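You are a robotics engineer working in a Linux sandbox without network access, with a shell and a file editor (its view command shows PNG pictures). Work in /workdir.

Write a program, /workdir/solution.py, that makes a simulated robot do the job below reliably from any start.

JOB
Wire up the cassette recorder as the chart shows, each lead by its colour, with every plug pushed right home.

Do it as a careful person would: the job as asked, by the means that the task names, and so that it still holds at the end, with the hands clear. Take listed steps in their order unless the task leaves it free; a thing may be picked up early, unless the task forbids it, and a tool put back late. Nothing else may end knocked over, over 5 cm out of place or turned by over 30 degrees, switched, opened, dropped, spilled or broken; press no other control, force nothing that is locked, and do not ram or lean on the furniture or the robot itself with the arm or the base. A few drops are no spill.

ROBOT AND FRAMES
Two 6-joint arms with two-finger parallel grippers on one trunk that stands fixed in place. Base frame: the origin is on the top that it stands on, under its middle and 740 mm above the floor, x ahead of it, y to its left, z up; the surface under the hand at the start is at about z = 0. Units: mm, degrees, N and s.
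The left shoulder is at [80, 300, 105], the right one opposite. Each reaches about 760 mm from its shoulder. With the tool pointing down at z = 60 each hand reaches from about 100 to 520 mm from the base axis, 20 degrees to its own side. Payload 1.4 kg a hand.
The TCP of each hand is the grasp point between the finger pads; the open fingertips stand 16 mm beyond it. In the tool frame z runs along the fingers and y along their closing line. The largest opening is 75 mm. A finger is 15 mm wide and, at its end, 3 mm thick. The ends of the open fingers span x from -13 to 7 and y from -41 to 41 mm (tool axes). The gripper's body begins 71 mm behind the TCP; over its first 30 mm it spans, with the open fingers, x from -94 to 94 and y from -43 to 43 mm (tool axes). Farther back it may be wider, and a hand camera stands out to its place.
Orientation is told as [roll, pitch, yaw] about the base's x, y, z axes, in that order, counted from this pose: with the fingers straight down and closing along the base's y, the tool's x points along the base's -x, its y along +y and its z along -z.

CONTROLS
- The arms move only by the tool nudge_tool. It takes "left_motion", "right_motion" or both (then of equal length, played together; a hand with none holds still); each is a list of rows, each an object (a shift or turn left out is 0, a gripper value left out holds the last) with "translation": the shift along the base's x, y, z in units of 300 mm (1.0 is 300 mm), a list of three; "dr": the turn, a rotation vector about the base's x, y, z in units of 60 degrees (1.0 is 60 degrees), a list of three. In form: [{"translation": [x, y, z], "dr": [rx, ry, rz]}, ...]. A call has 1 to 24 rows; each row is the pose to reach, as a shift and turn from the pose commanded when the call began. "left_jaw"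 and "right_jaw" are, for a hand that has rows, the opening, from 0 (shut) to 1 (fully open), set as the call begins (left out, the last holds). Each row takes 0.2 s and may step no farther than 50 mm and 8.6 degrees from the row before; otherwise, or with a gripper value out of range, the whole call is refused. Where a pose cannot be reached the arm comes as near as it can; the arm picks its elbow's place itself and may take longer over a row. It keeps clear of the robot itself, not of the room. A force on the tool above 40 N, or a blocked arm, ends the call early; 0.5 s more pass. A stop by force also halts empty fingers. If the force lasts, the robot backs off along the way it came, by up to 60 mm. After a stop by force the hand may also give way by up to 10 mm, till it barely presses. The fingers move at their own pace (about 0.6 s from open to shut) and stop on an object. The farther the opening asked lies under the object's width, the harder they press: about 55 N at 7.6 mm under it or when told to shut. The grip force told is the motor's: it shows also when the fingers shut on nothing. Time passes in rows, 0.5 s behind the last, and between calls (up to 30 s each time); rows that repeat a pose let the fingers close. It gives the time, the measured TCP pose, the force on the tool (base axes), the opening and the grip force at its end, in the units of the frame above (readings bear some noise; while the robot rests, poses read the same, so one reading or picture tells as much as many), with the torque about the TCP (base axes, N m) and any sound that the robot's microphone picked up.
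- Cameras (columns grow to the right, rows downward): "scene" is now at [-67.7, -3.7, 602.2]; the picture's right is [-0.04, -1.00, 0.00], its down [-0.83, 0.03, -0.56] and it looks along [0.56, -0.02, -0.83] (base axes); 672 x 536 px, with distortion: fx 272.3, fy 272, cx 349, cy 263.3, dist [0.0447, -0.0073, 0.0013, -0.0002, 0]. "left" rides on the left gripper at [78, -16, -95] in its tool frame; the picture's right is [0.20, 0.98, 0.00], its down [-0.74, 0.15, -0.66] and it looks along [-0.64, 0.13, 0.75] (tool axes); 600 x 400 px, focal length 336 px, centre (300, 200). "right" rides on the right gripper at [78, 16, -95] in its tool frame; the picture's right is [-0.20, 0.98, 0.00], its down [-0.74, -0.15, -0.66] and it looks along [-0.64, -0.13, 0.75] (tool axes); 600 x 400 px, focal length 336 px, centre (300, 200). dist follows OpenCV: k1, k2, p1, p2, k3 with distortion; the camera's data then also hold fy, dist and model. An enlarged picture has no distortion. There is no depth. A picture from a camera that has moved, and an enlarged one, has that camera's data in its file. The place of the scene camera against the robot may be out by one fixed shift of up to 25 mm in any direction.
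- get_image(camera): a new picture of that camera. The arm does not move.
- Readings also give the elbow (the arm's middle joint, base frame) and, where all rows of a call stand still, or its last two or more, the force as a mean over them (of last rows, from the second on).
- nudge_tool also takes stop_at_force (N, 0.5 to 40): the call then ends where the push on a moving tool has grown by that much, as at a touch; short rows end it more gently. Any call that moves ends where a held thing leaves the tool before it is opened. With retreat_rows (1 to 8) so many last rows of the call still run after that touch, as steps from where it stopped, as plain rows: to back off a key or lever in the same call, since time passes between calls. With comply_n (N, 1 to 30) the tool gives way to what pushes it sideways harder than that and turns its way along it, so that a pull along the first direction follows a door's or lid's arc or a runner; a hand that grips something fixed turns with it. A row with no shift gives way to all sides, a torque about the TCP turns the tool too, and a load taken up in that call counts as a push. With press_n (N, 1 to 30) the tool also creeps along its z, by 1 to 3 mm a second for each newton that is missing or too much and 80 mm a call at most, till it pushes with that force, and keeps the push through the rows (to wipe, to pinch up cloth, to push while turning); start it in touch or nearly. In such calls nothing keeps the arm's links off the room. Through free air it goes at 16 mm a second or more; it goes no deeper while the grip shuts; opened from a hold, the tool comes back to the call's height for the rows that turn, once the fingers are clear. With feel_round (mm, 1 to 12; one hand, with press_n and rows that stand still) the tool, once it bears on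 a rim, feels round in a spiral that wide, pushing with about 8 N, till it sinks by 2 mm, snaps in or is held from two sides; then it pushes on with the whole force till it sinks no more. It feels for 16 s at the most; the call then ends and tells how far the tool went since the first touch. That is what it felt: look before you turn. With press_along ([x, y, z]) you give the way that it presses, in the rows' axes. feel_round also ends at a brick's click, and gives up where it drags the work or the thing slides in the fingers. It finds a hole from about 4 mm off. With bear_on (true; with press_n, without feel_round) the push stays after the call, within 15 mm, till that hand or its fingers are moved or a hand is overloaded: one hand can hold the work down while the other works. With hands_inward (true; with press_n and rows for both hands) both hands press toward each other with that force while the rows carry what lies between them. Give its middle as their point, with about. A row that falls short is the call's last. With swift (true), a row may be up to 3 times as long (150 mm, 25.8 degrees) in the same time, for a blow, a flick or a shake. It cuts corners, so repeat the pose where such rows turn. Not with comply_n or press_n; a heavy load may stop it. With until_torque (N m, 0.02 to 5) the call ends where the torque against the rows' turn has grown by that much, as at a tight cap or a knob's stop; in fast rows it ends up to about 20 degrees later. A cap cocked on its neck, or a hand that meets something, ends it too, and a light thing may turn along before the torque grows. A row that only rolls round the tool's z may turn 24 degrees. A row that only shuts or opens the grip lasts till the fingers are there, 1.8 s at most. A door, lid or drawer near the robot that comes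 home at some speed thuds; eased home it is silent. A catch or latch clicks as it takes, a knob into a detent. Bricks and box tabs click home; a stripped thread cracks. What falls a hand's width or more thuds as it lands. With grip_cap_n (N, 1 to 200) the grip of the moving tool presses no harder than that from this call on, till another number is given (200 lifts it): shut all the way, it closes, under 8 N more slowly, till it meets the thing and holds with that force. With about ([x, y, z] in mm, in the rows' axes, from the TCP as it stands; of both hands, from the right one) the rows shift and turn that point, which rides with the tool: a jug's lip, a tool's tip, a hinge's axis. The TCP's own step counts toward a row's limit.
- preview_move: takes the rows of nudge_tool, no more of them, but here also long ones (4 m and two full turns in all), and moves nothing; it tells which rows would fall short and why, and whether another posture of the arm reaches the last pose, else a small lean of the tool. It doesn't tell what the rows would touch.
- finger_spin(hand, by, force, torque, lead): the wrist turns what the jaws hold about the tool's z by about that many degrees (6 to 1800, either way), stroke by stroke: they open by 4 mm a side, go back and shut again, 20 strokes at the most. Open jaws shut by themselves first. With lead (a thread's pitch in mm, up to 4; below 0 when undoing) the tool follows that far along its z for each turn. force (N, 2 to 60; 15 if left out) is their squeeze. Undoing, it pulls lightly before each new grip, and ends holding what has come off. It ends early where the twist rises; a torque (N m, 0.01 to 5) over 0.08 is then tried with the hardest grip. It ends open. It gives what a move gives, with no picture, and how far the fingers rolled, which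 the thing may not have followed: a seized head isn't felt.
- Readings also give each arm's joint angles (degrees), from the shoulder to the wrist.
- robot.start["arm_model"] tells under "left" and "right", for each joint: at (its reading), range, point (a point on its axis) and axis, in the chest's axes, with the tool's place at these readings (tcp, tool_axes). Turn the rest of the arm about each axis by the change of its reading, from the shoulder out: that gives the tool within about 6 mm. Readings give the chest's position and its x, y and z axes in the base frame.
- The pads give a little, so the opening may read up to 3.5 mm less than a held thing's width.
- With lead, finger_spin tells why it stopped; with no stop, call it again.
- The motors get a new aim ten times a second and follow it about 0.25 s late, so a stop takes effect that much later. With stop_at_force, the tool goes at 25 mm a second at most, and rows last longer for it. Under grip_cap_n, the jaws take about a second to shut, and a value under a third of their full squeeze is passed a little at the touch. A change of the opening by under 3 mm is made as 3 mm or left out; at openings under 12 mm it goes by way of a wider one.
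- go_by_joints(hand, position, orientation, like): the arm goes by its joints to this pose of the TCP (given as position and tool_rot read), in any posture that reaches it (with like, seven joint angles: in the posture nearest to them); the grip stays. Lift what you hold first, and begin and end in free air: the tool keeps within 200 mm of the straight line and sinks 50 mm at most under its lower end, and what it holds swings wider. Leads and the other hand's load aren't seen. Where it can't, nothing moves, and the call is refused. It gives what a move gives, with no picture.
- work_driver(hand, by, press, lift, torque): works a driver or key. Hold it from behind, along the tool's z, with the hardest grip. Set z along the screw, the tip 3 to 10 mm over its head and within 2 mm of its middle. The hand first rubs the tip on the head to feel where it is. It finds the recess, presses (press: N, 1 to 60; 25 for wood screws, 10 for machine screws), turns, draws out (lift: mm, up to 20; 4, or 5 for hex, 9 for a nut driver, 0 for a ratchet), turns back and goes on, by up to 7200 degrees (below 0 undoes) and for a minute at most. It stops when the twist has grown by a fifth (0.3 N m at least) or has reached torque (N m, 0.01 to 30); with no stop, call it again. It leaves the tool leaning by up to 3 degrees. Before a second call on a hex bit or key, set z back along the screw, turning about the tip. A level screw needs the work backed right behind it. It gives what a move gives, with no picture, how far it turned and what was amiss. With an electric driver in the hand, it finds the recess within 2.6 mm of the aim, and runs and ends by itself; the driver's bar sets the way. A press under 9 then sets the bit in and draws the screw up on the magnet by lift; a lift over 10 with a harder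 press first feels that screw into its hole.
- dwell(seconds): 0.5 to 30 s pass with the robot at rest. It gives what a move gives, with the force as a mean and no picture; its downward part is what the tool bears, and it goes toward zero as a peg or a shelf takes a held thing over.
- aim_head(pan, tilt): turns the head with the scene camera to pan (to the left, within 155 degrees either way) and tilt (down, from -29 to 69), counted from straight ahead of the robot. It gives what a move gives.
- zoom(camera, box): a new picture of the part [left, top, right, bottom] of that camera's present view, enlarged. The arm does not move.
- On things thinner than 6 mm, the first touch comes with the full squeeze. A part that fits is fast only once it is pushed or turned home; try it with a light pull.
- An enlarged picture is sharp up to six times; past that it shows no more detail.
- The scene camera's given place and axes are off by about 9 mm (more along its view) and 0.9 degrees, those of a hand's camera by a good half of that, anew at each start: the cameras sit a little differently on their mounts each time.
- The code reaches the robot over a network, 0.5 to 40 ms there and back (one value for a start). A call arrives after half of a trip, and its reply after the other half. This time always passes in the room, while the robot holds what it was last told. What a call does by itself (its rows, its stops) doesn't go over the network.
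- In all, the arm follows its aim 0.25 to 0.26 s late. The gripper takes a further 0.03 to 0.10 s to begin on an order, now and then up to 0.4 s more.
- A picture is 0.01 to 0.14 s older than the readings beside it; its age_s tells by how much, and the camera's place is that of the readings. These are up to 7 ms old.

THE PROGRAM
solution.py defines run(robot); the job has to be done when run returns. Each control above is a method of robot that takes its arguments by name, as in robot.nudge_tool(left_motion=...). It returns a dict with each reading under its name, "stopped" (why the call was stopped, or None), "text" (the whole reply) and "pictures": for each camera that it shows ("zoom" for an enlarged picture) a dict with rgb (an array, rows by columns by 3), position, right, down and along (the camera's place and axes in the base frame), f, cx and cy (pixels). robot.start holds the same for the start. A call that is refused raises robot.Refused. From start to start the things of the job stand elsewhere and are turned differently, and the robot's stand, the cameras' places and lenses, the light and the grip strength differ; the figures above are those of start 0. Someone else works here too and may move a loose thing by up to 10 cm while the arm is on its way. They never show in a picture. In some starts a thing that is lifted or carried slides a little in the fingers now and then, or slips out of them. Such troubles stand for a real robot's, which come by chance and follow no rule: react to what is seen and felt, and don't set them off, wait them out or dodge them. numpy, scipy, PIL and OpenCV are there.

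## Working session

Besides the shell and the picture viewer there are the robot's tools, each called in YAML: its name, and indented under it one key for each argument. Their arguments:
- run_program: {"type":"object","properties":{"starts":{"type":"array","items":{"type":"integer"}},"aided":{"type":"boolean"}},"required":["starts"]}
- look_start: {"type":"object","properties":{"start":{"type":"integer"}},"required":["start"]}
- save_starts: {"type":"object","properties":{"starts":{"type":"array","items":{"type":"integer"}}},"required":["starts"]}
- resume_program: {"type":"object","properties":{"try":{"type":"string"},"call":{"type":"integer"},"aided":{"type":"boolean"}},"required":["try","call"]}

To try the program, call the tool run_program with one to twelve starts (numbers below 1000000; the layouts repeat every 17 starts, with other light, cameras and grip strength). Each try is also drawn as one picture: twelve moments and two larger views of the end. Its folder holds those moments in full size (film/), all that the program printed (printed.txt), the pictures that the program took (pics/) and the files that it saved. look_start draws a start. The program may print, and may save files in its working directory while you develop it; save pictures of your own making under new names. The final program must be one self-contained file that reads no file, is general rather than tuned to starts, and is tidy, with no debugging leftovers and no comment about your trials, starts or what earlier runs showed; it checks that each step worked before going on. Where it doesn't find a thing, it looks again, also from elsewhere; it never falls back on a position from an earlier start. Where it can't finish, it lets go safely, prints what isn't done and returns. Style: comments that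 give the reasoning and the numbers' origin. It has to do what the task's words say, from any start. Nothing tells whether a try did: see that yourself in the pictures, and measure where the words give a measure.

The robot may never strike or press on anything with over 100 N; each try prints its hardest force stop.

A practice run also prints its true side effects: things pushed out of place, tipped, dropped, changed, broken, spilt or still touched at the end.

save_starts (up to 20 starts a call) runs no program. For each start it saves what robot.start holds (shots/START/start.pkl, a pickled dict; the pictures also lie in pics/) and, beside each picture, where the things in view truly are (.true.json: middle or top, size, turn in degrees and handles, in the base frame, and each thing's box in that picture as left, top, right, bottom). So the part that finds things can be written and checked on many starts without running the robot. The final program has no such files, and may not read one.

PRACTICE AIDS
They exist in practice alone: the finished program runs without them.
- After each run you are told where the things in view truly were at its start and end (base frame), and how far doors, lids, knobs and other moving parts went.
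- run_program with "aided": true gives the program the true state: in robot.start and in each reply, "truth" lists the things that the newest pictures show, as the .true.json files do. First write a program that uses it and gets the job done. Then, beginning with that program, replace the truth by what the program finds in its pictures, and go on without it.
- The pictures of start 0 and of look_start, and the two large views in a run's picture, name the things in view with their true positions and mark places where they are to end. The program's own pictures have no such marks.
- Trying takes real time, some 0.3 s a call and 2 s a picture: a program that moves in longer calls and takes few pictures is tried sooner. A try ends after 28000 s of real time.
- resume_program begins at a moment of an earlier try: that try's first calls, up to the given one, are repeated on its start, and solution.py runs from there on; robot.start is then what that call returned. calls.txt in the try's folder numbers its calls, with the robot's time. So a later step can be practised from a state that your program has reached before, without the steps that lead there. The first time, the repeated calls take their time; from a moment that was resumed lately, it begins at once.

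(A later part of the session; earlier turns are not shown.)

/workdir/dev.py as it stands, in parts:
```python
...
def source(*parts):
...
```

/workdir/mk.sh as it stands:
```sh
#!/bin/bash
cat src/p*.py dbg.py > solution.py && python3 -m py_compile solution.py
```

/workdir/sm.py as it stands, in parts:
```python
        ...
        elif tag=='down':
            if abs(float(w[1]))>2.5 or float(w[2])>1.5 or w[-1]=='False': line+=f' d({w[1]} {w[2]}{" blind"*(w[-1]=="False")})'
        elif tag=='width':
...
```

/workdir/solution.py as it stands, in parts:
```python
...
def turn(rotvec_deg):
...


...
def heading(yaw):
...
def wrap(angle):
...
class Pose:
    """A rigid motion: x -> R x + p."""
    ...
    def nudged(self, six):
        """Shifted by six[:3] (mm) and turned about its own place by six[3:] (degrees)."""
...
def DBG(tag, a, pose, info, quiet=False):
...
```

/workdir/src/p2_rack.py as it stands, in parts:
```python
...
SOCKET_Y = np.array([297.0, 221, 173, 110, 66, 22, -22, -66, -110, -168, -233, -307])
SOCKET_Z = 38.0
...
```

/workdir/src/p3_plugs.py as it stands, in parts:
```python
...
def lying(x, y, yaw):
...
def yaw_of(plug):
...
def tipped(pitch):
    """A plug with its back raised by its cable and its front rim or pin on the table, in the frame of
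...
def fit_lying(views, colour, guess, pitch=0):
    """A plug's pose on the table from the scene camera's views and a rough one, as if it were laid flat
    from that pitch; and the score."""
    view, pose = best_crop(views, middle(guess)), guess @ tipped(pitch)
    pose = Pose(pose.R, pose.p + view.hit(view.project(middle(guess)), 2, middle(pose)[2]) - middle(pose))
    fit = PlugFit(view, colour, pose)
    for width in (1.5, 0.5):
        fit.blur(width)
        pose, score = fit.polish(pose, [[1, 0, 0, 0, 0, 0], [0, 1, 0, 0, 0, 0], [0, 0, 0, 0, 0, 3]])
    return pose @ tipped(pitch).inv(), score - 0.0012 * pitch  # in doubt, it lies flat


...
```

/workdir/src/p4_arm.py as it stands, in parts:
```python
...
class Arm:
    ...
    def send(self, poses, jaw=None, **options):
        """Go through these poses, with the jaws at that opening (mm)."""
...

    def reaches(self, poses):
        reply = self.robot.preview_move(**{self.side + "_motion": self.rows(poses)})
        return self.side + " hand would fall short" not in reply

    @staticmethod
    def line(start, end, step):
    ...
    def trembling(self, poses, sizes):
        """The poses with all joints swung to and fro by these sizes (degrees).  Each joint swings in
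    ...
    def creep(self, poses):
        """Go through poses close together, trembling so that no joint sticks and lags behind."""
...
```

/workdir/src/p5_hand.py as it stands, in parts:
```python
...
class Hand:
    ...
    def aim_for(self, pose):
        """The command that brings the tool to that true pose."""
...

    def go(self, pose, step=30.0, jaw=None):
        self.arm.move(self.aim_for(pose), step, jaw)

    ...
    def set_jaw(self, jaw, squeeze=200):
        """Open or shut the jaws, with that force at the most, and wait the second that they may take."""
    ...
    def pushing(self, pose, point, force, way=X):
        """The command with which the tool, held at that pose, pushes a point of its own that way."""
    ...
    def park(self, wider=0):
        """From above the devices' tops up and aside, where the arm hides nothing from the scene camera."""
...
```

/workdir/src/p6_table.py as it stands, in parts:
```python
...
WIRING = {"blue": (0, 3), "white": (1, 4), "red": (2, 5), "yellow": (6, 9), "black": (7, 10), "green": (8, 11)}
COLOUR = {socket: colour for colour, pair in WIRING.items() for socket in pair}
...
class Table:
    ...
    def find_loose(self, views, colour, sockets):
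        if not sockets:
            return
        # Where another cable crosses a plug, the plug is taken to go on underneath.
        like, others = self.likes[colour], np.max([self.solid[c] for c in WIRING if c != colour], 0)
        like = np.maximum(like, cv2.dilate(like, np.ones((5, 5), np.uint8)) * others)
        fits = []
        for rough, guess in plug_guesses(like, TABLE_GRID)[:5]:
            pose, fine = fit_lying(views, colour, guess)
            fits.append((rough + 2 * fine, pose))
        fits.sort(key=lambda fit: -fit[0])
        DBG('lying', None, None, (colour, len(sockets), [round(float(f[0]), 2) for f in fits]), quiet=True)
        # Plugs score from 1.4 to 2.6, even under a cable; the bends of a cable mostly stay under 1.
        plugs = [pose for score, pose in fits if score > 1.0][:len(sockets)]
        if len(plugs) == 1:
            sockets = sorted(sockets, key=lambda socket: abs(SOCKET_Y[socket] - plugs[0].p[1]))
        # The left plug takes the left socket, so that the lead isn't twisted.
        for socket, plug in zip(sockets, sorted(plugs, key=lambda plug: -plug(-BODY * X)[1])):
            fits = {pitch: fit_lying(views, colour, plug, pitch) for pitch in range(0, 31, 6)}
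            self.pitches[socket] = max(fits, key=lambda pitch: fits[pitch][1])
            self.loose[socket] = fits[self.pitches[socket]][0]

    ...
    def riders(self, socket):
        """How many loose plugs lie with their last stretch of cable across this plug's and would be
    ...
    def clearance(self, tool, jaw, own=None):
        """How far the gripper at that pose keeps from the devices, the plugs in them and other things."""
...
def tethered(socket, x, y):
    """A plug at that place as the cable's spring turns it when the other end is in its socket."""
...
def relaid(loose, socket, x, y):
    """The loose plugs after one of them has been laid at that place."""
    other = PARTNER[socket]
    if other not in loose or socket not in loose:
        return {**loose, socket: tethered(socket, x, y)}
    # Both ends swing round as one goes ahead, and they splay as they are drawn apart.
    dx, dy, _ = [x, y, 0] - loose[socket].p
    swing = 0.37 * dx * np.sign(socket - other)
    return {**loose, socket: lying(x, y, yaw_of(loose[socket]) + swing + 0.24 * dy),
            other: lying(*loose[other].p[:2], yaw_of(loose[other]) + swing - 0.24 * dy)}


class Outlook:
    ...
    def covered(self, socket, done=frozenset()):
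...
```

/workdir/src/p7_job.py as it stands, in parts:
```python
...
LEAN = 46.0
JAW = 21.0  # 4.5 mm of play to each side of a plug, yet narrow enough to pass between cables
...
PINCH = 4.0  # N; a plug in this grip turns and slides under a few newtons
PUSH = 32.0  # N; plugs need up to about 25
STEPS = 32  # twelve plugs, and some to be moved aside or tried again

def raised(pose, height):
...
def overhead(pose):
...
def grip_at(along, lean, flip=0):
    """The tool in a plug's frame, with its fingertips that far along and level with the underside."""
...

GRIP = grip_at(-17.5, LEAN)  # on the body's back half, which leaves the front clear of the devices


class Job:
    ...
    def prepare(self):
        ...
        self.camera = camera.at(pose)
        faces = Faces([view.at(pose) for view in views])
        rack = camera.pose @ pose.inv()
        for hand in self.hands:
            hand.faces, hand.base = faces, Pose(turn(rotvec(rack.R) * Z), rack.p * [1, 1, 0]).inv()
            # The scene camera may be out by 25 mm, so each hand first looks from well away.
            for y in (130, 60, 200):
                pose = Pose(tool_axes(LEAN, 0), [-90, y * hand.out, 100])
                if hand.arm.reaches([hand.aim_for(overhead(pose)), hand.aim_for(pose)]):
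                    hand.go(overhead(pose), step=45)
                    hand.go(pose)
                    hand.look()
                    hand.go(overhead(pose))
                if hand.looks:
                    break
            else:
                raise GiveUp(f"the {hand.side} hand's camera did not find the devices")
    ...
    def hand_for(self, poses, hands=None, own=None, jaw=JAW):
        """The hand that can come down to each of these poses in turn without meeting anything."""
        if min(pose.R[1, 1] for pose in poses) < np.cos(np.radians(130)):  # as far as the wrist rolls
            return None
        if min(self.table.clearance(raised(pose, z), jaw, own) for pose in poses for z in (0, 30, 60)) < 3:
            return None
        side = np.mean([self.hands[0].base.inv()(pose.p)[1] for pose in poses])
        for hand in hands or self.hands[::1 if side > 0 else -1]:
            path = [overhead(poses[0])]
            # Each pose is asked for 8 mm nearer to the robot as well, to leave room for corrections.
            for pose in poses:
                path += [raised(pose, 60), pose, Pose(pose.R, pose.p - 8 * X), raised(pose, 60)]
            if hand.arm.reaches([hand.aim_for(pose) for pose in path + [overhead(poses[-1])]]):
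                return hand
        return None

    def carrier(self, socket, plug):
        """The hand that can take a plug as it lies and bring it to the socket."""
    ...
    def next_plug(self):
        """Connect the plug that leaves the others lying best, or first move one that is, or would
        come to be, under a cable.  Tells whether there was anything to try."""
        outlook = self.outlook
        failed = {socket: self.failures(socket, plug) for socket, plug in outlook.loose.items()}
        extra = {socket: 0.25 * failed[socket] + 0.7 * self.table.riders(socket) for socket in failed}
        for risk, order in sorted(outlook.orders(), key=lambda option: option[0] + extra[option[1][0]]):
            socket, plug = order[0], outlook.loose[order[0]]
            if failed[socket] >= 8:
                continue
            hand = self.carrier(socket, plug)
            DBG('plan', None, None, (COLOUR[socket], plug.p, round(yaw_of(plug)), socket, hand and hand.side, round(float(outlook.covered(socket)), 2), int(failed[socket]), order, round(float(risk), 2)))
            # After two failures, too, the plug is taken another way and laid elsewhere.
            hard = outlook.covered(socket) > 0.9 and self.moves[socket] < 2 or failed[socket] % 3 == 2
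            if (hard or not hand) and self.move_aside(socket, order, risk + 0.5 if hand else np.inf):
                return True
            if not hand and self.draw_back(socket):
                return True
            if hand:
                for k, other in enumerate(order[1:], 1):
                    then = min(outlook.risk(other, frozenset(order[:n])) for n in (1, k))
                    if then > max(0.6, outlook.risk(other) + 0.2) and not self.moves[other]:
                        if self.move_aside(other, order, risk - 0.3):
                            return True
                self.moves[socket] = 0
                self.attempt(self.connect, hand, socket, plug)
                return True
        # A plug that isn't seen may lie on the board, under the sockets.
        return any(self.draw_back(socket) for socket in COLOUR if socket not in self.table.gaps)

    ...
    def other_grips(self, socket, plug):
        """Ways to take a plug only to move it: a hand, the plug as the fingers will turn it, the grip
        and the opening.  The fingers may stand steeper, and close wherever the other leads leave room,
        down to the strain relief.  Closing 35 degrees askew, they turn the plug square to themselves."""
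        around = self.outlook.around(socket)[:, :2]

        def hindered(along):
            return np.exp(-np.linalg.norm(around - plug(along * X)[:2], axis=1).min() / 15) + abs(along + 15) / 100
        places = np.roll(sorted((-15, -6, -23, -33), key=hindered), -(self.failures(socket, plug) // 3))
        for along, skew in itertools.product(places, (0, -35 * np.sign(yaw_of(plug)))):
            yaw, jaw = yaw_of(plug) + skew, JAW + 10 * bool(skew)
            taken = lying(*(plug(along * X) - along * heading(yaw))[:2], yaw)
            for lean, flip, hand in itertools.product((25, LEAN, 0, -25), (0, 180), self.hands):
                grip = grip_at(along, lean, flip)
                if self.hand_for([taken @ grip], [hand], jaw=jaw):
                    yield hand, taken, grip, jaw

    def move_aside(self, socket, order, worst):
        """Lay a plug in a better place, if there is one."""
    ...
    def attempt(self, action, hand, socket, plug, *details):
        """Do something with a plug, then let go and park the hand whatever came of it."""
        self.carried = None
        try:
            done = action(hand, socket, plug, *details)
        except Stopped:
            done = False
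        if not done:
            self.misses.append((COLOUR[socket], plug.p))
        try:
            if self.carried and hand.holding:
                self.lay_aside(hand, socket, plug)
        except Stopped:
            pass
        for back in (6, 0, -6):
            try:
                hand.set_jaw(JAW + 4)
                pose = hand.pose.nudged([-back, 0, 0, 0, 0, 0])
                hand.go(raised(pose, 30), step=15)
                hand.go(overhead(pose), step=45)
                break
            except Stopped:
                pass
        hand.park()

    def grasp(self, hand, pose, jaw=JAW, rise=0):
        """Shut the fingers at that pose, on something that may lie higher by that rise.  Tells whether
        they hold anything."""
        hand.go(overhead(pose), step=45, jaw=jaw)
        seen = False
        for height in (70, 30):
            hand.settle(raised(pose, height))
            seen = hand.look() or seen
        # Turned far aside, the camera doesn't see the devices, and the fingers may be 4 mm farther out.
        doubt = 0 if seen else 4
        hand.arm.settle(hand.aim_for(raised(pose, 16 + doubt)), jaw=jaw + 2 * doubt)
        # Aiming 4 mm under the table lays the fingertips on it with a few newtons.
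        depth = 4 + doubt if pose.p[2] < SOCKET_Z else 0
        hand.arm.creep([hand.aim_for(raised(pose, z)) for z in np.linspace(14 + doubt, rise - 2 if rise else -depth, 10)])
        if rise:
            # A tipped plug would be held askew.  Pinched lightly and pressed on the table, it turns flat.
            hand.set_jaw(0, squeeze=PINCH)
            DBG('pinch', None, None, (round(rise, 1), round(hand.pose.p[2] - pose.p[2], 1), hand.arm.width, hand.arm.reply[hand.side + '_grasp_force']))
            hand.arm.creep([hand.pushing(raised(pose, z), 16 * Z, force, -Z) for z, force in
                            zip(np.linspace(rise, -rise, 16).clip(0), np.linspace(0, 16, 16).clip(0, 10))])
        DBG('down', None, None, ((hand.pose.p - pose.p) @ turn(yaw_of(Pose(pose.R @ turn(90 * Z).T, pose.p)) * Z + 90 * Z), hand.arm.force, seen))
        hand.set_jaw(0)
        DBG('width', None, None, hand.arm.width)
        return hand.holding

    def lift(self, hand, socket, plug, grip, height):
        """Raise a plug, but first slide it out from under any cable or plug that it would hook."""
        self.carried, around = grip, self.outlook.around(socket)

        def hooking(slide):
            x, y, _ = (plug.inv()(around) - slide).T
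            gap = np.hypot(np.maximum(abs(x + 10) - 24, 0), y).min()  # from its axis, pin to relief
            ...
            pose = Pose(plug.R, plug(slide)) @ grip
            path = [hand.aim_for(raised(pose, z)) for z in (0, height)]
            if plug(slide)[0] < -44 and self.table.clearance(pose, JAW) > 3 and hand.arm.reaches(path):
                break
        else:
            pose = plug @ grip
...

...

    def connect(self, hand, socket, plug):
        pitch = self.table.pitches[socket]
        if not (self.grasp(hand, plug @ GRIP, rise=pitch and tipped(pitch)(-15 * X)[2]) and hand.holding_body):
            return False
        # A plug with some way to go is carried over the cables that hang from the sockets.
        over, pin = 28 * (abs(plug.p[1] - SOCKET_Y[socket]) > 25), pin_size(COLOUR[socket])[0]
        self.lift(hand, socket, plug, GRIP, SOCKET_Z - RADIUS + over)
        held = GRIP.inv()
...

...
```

```bash
cd /workdir && cp -r src src023 && python3 - <<'E'
import re
def sub(f,a,b):
    s=open(f).read(); assert s.count(a)==1,(f,a,s.count(a)); open(f,'w').write(s.replace(a,b))
P3,P4,P5,P6,P7=('src/p3_plugs.py','src/p4_arm.py','src/p5_hand.py','src/p6_table.py','src/p7_job.py')
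sub(P3,"score - 0.0012 * pitch  # in doubt, it lies flat","score - pitch * (10 + pitch) / 10000  # in doubt, it lies flat")
sub(P6,"""            fits.append((rough + 2 * fine, pose))
""","""            # A lead lies before its own sockets; far aside, a match is more likely some other thing's edge.
            aside = abs(pose.p[1] - SOCKET_Y[list(WIRING[colour])].mean())
            fits.append((rough + 2 * fine - max(aside - 180, 0) / 150, pose))
""")
sub(P6,"""    if other not in loose or socket not in loose:
        return {**loose, socket: tethered(socket, x, y)}
""","""    if other not in loose or socket not in loose:
        # A cable that others hold out of its own bow keeps most of that bend.
        bend = yaw_of(loose[socket]) - yaw_of(tethered(socket, *loose[socket].p[:2])) if socket in loose else 0
        return {**loose, socket: lying(x, y, yaw_of(tethered(socket, x, y)) + np.clip(0.7 * wrap(bend), -40, 40))}
""")
sub(P7,"STEPS = 32 ","STEPS = 40 ")
sub(P7,"""GRIP = grip_at(-17.5, LEAN)  # on the body's back half, which leaves the front clear of the devices
""","""def takings(plug, along):
    \"\"\"A plug as the fingers hold it after closing that far along, and the opening that they need.
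    Closing 35 degrees askew, which spares the wrist, they turn the plug square to themselves.\"\"\"
    for skew, jaw in ((0, JAW), (-35 * np.sign(yaw_of(plug)), JAW + 10)):
        yaw = yaw_of(plug) + skew
        yield lying(*(plug(along * X) - along * heading(yaw))[:2], yaw), jaw


ALONG = -17.5  # on the body's back half, which leaves the front clear of the devices
GRIP = grip_at(ALONG, LEAN)
""")
sub(P7,"""            hand = self.carrier(socket, plug)
            DBG('plan', None, None, (COLOUR[socket], plug.p, round(yaw_of(plug)), socket, hand and hand.side,""",
"""            for taken, jaw in takings(plug, ALONG):
                hand = self.carrier(socket, taken)
                if hand or outlook.covered(socket) > 0.5:  # wider jaws would catch the cable beside it
                    break
            DBG('plan', None, None, (COLOUR[socket], plug.p, round(yaw_of(plug)), socket, hand and (hand.side if jaw == JAW else hand.side.upper()),""")
sub(P7,"""                        if self.move_aside(other, order, risk - 0.3):
""","""                        # Carried over a cable that lies on its own, it would twist the two together.
                        if not self.table.riders(other) and self.move_aside(other, order, risk - 0.3):
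""")
sub(P7,"self.attempt(self.connect, hand, socket, plug)","self.attempt(self.connect, hand, socket, plug, taken, jaw)")
sub(P7,"""down to the strain relief.  Closing 35 degrees askew, they turn the plug square to themselves.\"\"\"""","""down to the strain relief.\"\"\"""")
sub(P7,"""        for along, skew in itertools.product(places, (0, -35 * np.sign(yaw_of(plug)))):
            yaw, jaw = yaw_of(plug) + skew, JAW + 10 * bool(skew)
            taken = lying(*(plug(along * X) - along * heading(yaw))[:2], yaw)
            for lean, flip, hand in itertools.product((25, LEAN, 0, -25), (0, 180), self.hands):
""","""        for along in places:
            ways = itertools.product(takings(plug, along), (25, LEAN, 0, -25), (0, 180), self.hands)
            for (taken, jaw), lean, flip, hand in ways:
""")
sub(P7,"""        for back in (6, 0, -6):
            try:
                hand.set_jaw(JAW + 4)
                pose = hand.pose.nudged([-back, 0, 0, 0, 0, 0])
                hand.go(raised(pose, 30), step=15)
                hand.go(overhead(pose), step=45)
                break
            except Stopped:
                pass
        hand.park()
""","""        # The hand rises away from the devices, but at the arm's near limit it has to go forward first.
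        for ahead in (-6, 0, 10, 20):
            try:
                hand.set_jaw(JAW + 4)
                pose = hand.pose.nudged([ahead, 0, 0, 0, 0, 0])
                path = [raised(pose, 8)] * (ahead > 0) + [raised(pose, 30), overhead(pose)]
                if hand.reaches(path):
                    for pose in path:
                        hand.go(pose, step=45 if pose is path[-1] else 15)
                    break
            except Stopped:
                pass
        hand.park()
""")
s=open(P7).read()
a=s.index("        # Aiming 4 mm under the table"); b=s.index("    def lift(self")
s=s[:a]+'''        height = 14 + doubt
        if rise:
            hand.arm.creep([hand.aim_for(raised(pose, z)) for z in np.linspace(height, rise - 1, 10)])
            if self.flatten(hand, pose, rise):
                return hand.holding
            hand.set_jaw(jaw)
            height = rise
        # Aiming 4 mm under the table lays the fingertips on it with a few newtons.
        depth = 4 + doubt if pose.p[2] < SOCKET_Z else 0
        hand.arm.creep([hand.aim_for(raised(pose, z)) for z in np.linspace(height, -depth, 10)])
        DBG('down', None, None, ((hand.pose.p - pose.p) @ turn(yaw_of(Pose(pose.R @ turn(90 * Z).T, pose.p)) * Z + 90 * Z), hand.arm.force, seen))
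        hand.set_jaw(0)
        DBG('width', None, None, hand.arm.width)
        return hand.holding

    def flatten(self, hand, pose, rise):
        """Take a tipped plug, which would be held askew: pinched lightly and pressed on the table, it
        turns flat.  Tells whether the fingers met it."""
        hand.set_jaw(0, squeeze=PINCH)
        DBG('pinch', None, None, (round(rise, 1), round(hand.pose.p[2] - pose.p[2], 1), hand.arm.width, hand.arm.reply[hand.side + '_grasp_force']))
        if hand.arm.width < 10:
            return False
        for most in (10, 5, 2):  # N; at its near limit the arm can't be strained as far
            path = [hand.pushing(raised(pose, z), 16 * Z, force, -Z) for z, force in
                    zip(np.linspace(rise, -rise, 16).clip(0), np.linspace(0, 16, 16).clip(0, most))]
            if hand.arm.reaches(hand.arm.trembling(path, 1.0)):
                break
        hand.arm.creep(path)
        DBG('down', None, None, ((hand.pose.p - pose.p) @ turn(yaw_of(Pose(pose.R @ turn(90 * Z).T, pose.p)) * Z + 90 * Z), hand.arm.force, most))
        hand.set_jaw(0)
        hand.arm.send([hand.pushing(pose, 16 * Z, force, -Z) for force in np.linspace(most, 0, 5)])
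        DBG('width', None, None, hand.arm.width)
        return True

'''+s[b:]
open(P7,'w').write(s)
sub(P7,"""    def connect(self, hand, socket, plug):
        pitch = self.table.pitches[socket]
        if not (self.grasp(hand, plug @ GRIP, rise=pitch and tipped(pitch)(-15 * X)[2]) and hand.holding_body):
""","""    def connect(self, hand, socket, plug, taken, jaw):
        rise = tipped(self.table.pitches[socket])(-15 * X)[2]
        if not (self.grasp(hand, taken @ GRIP, jaw, rise) and hand.holding_body):
""")
sub(P7,"self.lift(hand, socket, plug, GRIP, SOCKET_Z","self.lift(hand, socket, taken, GRIP, SOCKET_Z")
sub(P5,"""    def go(self, pose, step=30.0, jaw=None):
""","""    def reaches(self, poses):
        return self.arm.reaches([self.aim_for(pose) for pose in poses])

    def go(self, pose, step=30.0, jaw=None):
""")
sub(P7,"hand.arm.reaches([hand.aim_for(overhead(pose)), hand.aim_for(pose)])","hand.reaches([overhead(pose), pose])")
sub(P7,"hand.arm.reaches([hand.aim_for(pose) for pose in path + [overhead(poses[-1])]])","hand.reaches(path + [overhead(poses[-1])])")
sub(P7,"""            path = [hand.aim_for(raised(pose, z)) for z in (0, height)]
            if plug(slide)[0] < -44 and self.table.clearance(pose, JAW) > 3 and hand.arm.reaches(path):
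""","""            clear = plug(slide)[0] < -44 and self.table.clearance(pose, JAW) > 3
            if clear and hand.reaches([pose, raised(pose, height)]):
""")
E
./mk.sh; python3 -c "
from dev import *
g=source(); print([g['tipped'](p)(-15*g['X'])[2] for p in (0,6,12)])"; python3 -m pyflakes solution.py 2>&1 | head; sed -n 40,166p src/p2_rack.py
```

```text
[np.float64(0.0), np.float64(1.5350583212244413), np.float64(2.987560966669224)]
python3.13: No module named pyflakes
def find_rack(views):
    """The scene camera's pose in the rack frame from its views in the base frame, or None."""
    camera = views[0]
    for depth in (410, 360, 460, 310, 510):  # rings match when laid within about 60 mm of their plane
        grid = Grid([depth, 650, 170], -Y, -Z, (1300, 270), 0.8)
        rings = find_round(grid.paint(views)[0], grid, RING_LOOK, 0.55)[:40]
        spots = camera.hit(camera.project(rings), 2, SOCKET_Z)[:, :2] @ [1, 1j]
        best = (0, None)
        for i, j in itertools.permutations(range(len(spots)), 2):
            # Take two rings as the recorder's outer sockets and count how many others then fit.
            scale = (spots[i] - spots[j]) / (1j * (SOCKET_Y[3] - SOCKET_Y[8]))
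            if abs(abs(scale) - 1) < 0.08 and abs(np.angle(scale)) < 0.6:
                middle = (spots[i] + spots[j]) / 2
                gaps = abs(middle + scale * 1j * SOCKET_Y[:, None] - spots).min(1)
                best = max(best, ((gaps < 4).sum(), (middle, scale)), key=lambda b: b[0])
        if best[0] >= 10:
            middle, scale = best[1]
            rack = Pose(turn(np.angle(scale, deg=True) * Z), [middle.real, middle.imag, 0])
            pose = rack.inv() @ camera.pose
            # A row that seems too long or too short means that the camera stands nearer or farther.
            return Pose(pose.R, SOCKET_Z * Z + (pose.p - SOCKET_Z * Z) / abs(scale))
    return None


def refine_scene_pose(views, pose):
    """Fit the scene camera's pose to the sockets and the speaker cones; None if too few are seen."""
    for _ in range(2):
        camera = views[0].at(pose)
        face = FACE_GRID.paint([view.at(pose) for view in views])[0]
        marks, pixels = [], []
        for known, look in ((SOCKETS, RING_LOOK), (CONES, CONE_LOOK)):
            found = find_round(face, FACE_GRID, look, 0.55)
            for point in known:
                near = found[np.linalg.norm(found - point, axis=1) < 6]
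                if len(near):
                    marks.append(point)
                    pixels.append(camera.project(near[0]))
        if len(marks) < 10:
            return None

        def errors(six):
            seen = camera.at(pose.nudged(six)).hit(pixels, 0, 0)
            # Marks are found to 0.15 mm; the camera's axes are known to about a degree.
            return np.r_[(seen - marks)[:, 1:].ravel() / 0.15, six[3:]]
        pose = pose.nudged(least_squares(errors, np.zeros(6), loss="soft_l1").x)
    return pose


def pattern(image, step):
    """The fine pattern of a picture, free of its lighting."""
    level = np.log(cv2.GaussianBlur(grey(image), (0, 0), 0.7) + 25)
    return level - cv2.GaussianBlur(level, (0, 0), 4 / step)


class Faces:
    """The devices' fronts as the scene camera saw them: a target by which a hand camera finds its
    true pose, which the arm's readings tell only to some millimetres and degrees."""

    def __init__(self, views):
        self.levels = []
        face, seen = FACE_GRID.paint(views)
        # Patches of 19 mm to search, and of 8 mm, which show between the fingers, to measure.
        for step, half in ((1.0, 9), (0.5, 8)):
            grid = Grid(FACE_GRID.origin, -Y, -Z, (730, 140), step)
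            where = FACE_GRID.pixel(grid.point(np.dstack(np.indices(grid.shape)[::-1])))
            image = pattern(sample(cv2.GaussianBlur(face, (0, 0), step), where), step)
            flat = np.zeros(grid.shape, np.uint8)
            for low, high, top in FACES:
                corners = grid.pixel([[0, high, top], [0, low, BOARD_TOP]]).astype(int)
                flat[corners[0, 1]:corners[1, 1], corners[0, 0]:corners[1, 0]] = 1
            flat &= sample(seen.astype(np.uint8), where)
            inside = cv2.erode(flat, np.ones((2 * half + 1,) * 2, np.uint8))
            detail = (cv2.cornerMinEigenVal(image, 2 * half - 3) * inside)[::7, ::7]
            spots = 7 * np.argwhere(detail > 0.1 * np.percentile(detail, 99))[:, ::-1]
            self.levels.append((grid, image, half, spots))

    def _match(self, view, level, reach):
        """Points of the fronts and the places on their plane at which the view shows them."""
        grid, image, half, spots = self.levels[level]
        pad = int(reach / grid.step) + half
        wide = Grid(grid.point([-pad, -pad]), -Y, -Z,
                    (np.array(grid.shape[::-1]) + 2 * pad) * grid.step, grid.step)
        blur = 0.5 * grid.step * view.f / abs(view.pose.p[0])
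        smooth = View(cv2.GaussianBlur(view.rgb, (0, 0), blur), view.f, view.centre, view.pose)
        laid, seen = wide.paint([smooth])
        laid = pattern(laid, grid.step) * seen
        points, found = [], []
        for col, row in spots[seen[spots[:, 1] + pad, spots[:, 0] + pad]]:
            patch = image[row - half:row + half + 1, col - half:col + half + 1]
            score = cv2.matchTemplate(laid[row:row + 2 * pad + 1, col:col + 2 * pad + 1], patch,
                                      cv2.TM_CCOEFF_NORMED)
            r, c = np.unravel_index(score[1:-1, 1:-1].argmax(), np.array(score.shape) - 2)
            if score[r + 1, c + 1] > (0.7, 0.87)[level]:
                points.append(grid.point([col, row]))
                found.append(wide.point(peak(score, r + 1, c + 1) + [col + half, row + half]))
        return np.reshape(points, (-1, 3)), np.reshape(found, (-1, 3))

    def locate(self, view, doubt):
        """The camera's true pose from a view whose pose may be out by about that much (mm), and by a
        degree for every 4 mm of it; None if too little is seen."""
        guess = pose = view.pose
        for level, reach, noise in ((0, min(8 + 4 * doubt, 45), 1.5), (0, 6, 0.8), (1, 3, 0.4), (1, 1.5, 0.3)):
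            points, found = self._match(view.at(pose), level, reach)
            if len(points) and reach > 8:
                # Rings and letters repeat, so far searches go astray: keep the shifts that agree.
                shift, gap = found - points, np.linalg.norm(points[:, None] - points, axis=2)
                agree = (np.linalg.norm(shift[:, None] - shift, axis=2) < 2 + 0.1 * gap) & (gap < 120)
                keep = agree[agree.sum(1).argmax()]
                points, found = points[keep], found[keep]
            if len(points) < 5:
                continue
            pixels = view.at(pose).project(found)

            def errors(six):
                moved = pose.nudged(six)
                off = (view.at(moved).hit(pixels, 0, 0) - points)[:, 1:].ravel() / noise
                off = off / (1 + off ** 2) ** 0.4  # stray matches count for less
                return np.r_[off, (moved.p - guess.p) / doubt, 4 * rotvec(moved.R @ guess.R.T) / doubt]
            pose = pose.nudged(least_squares(errors, np.zeros(6)).x)
        if len(points) < 5:
            return None
        good = points[np.linalg.norm(view.at(pose).hit(pixels, 0, 0) - points, axis=1) < 0.5]
        self.good = good  #DBG
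        # A single word or ring might be one of its twins, unless the pose was nearly known.
        return pose if len(good) >= 25 and np.ptp(good[:, 1]) > min(5 * doubt, 60) else None
```

```bash
cd /workdir && python3 - <<'E'
P7='src/p7_job.py'
s=open(P7).read()
a=s.index("        # The hand rises away from the devices"); b=s.index("    def grasp(self")
s=s[:a]+'''        for _ in range(3):
            try:
                self.let_go(hand)
                break
            except Stopped:
                pass
        hand.park()

    def let_go(self, hand):
        """Open and rise away from the devices.  At its near limit the arm can only rise going forward."""
        hand.set_jaw(JAW + 4)
        for ahead in (-6, 0, 10, 20):
            pose = hand.pose.nudged([ahead, 0, 0, 0, 0, 0])
            first = raised(pose, 8 if ahead > 0 else 30)
            if hand.reaches([first, overhead(pose)]):
                break
        hand.go(first, step=15)
        hand.go(overhead(pose), step=45)

'''+s[b:]
open(P7,'w').write(s)
s=open('sm.py').read()
s=s.replace("""if abs(float(w[1]))>2.5 or float(w[2])>1.5 or w[-1]=='False':""","""if w[-1] in('5','2'): line+=' WEAK'+w[-1]
            if abs(float(w[1]))>2.5 or float(w[2])>1.5 or w[-1]=='False':""")
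open('sm.py','w').write(s)
E
./mk.sh; python3 -c "import ast;ast.parse(open('solution.py').read())"
```

```text
(no output)
```

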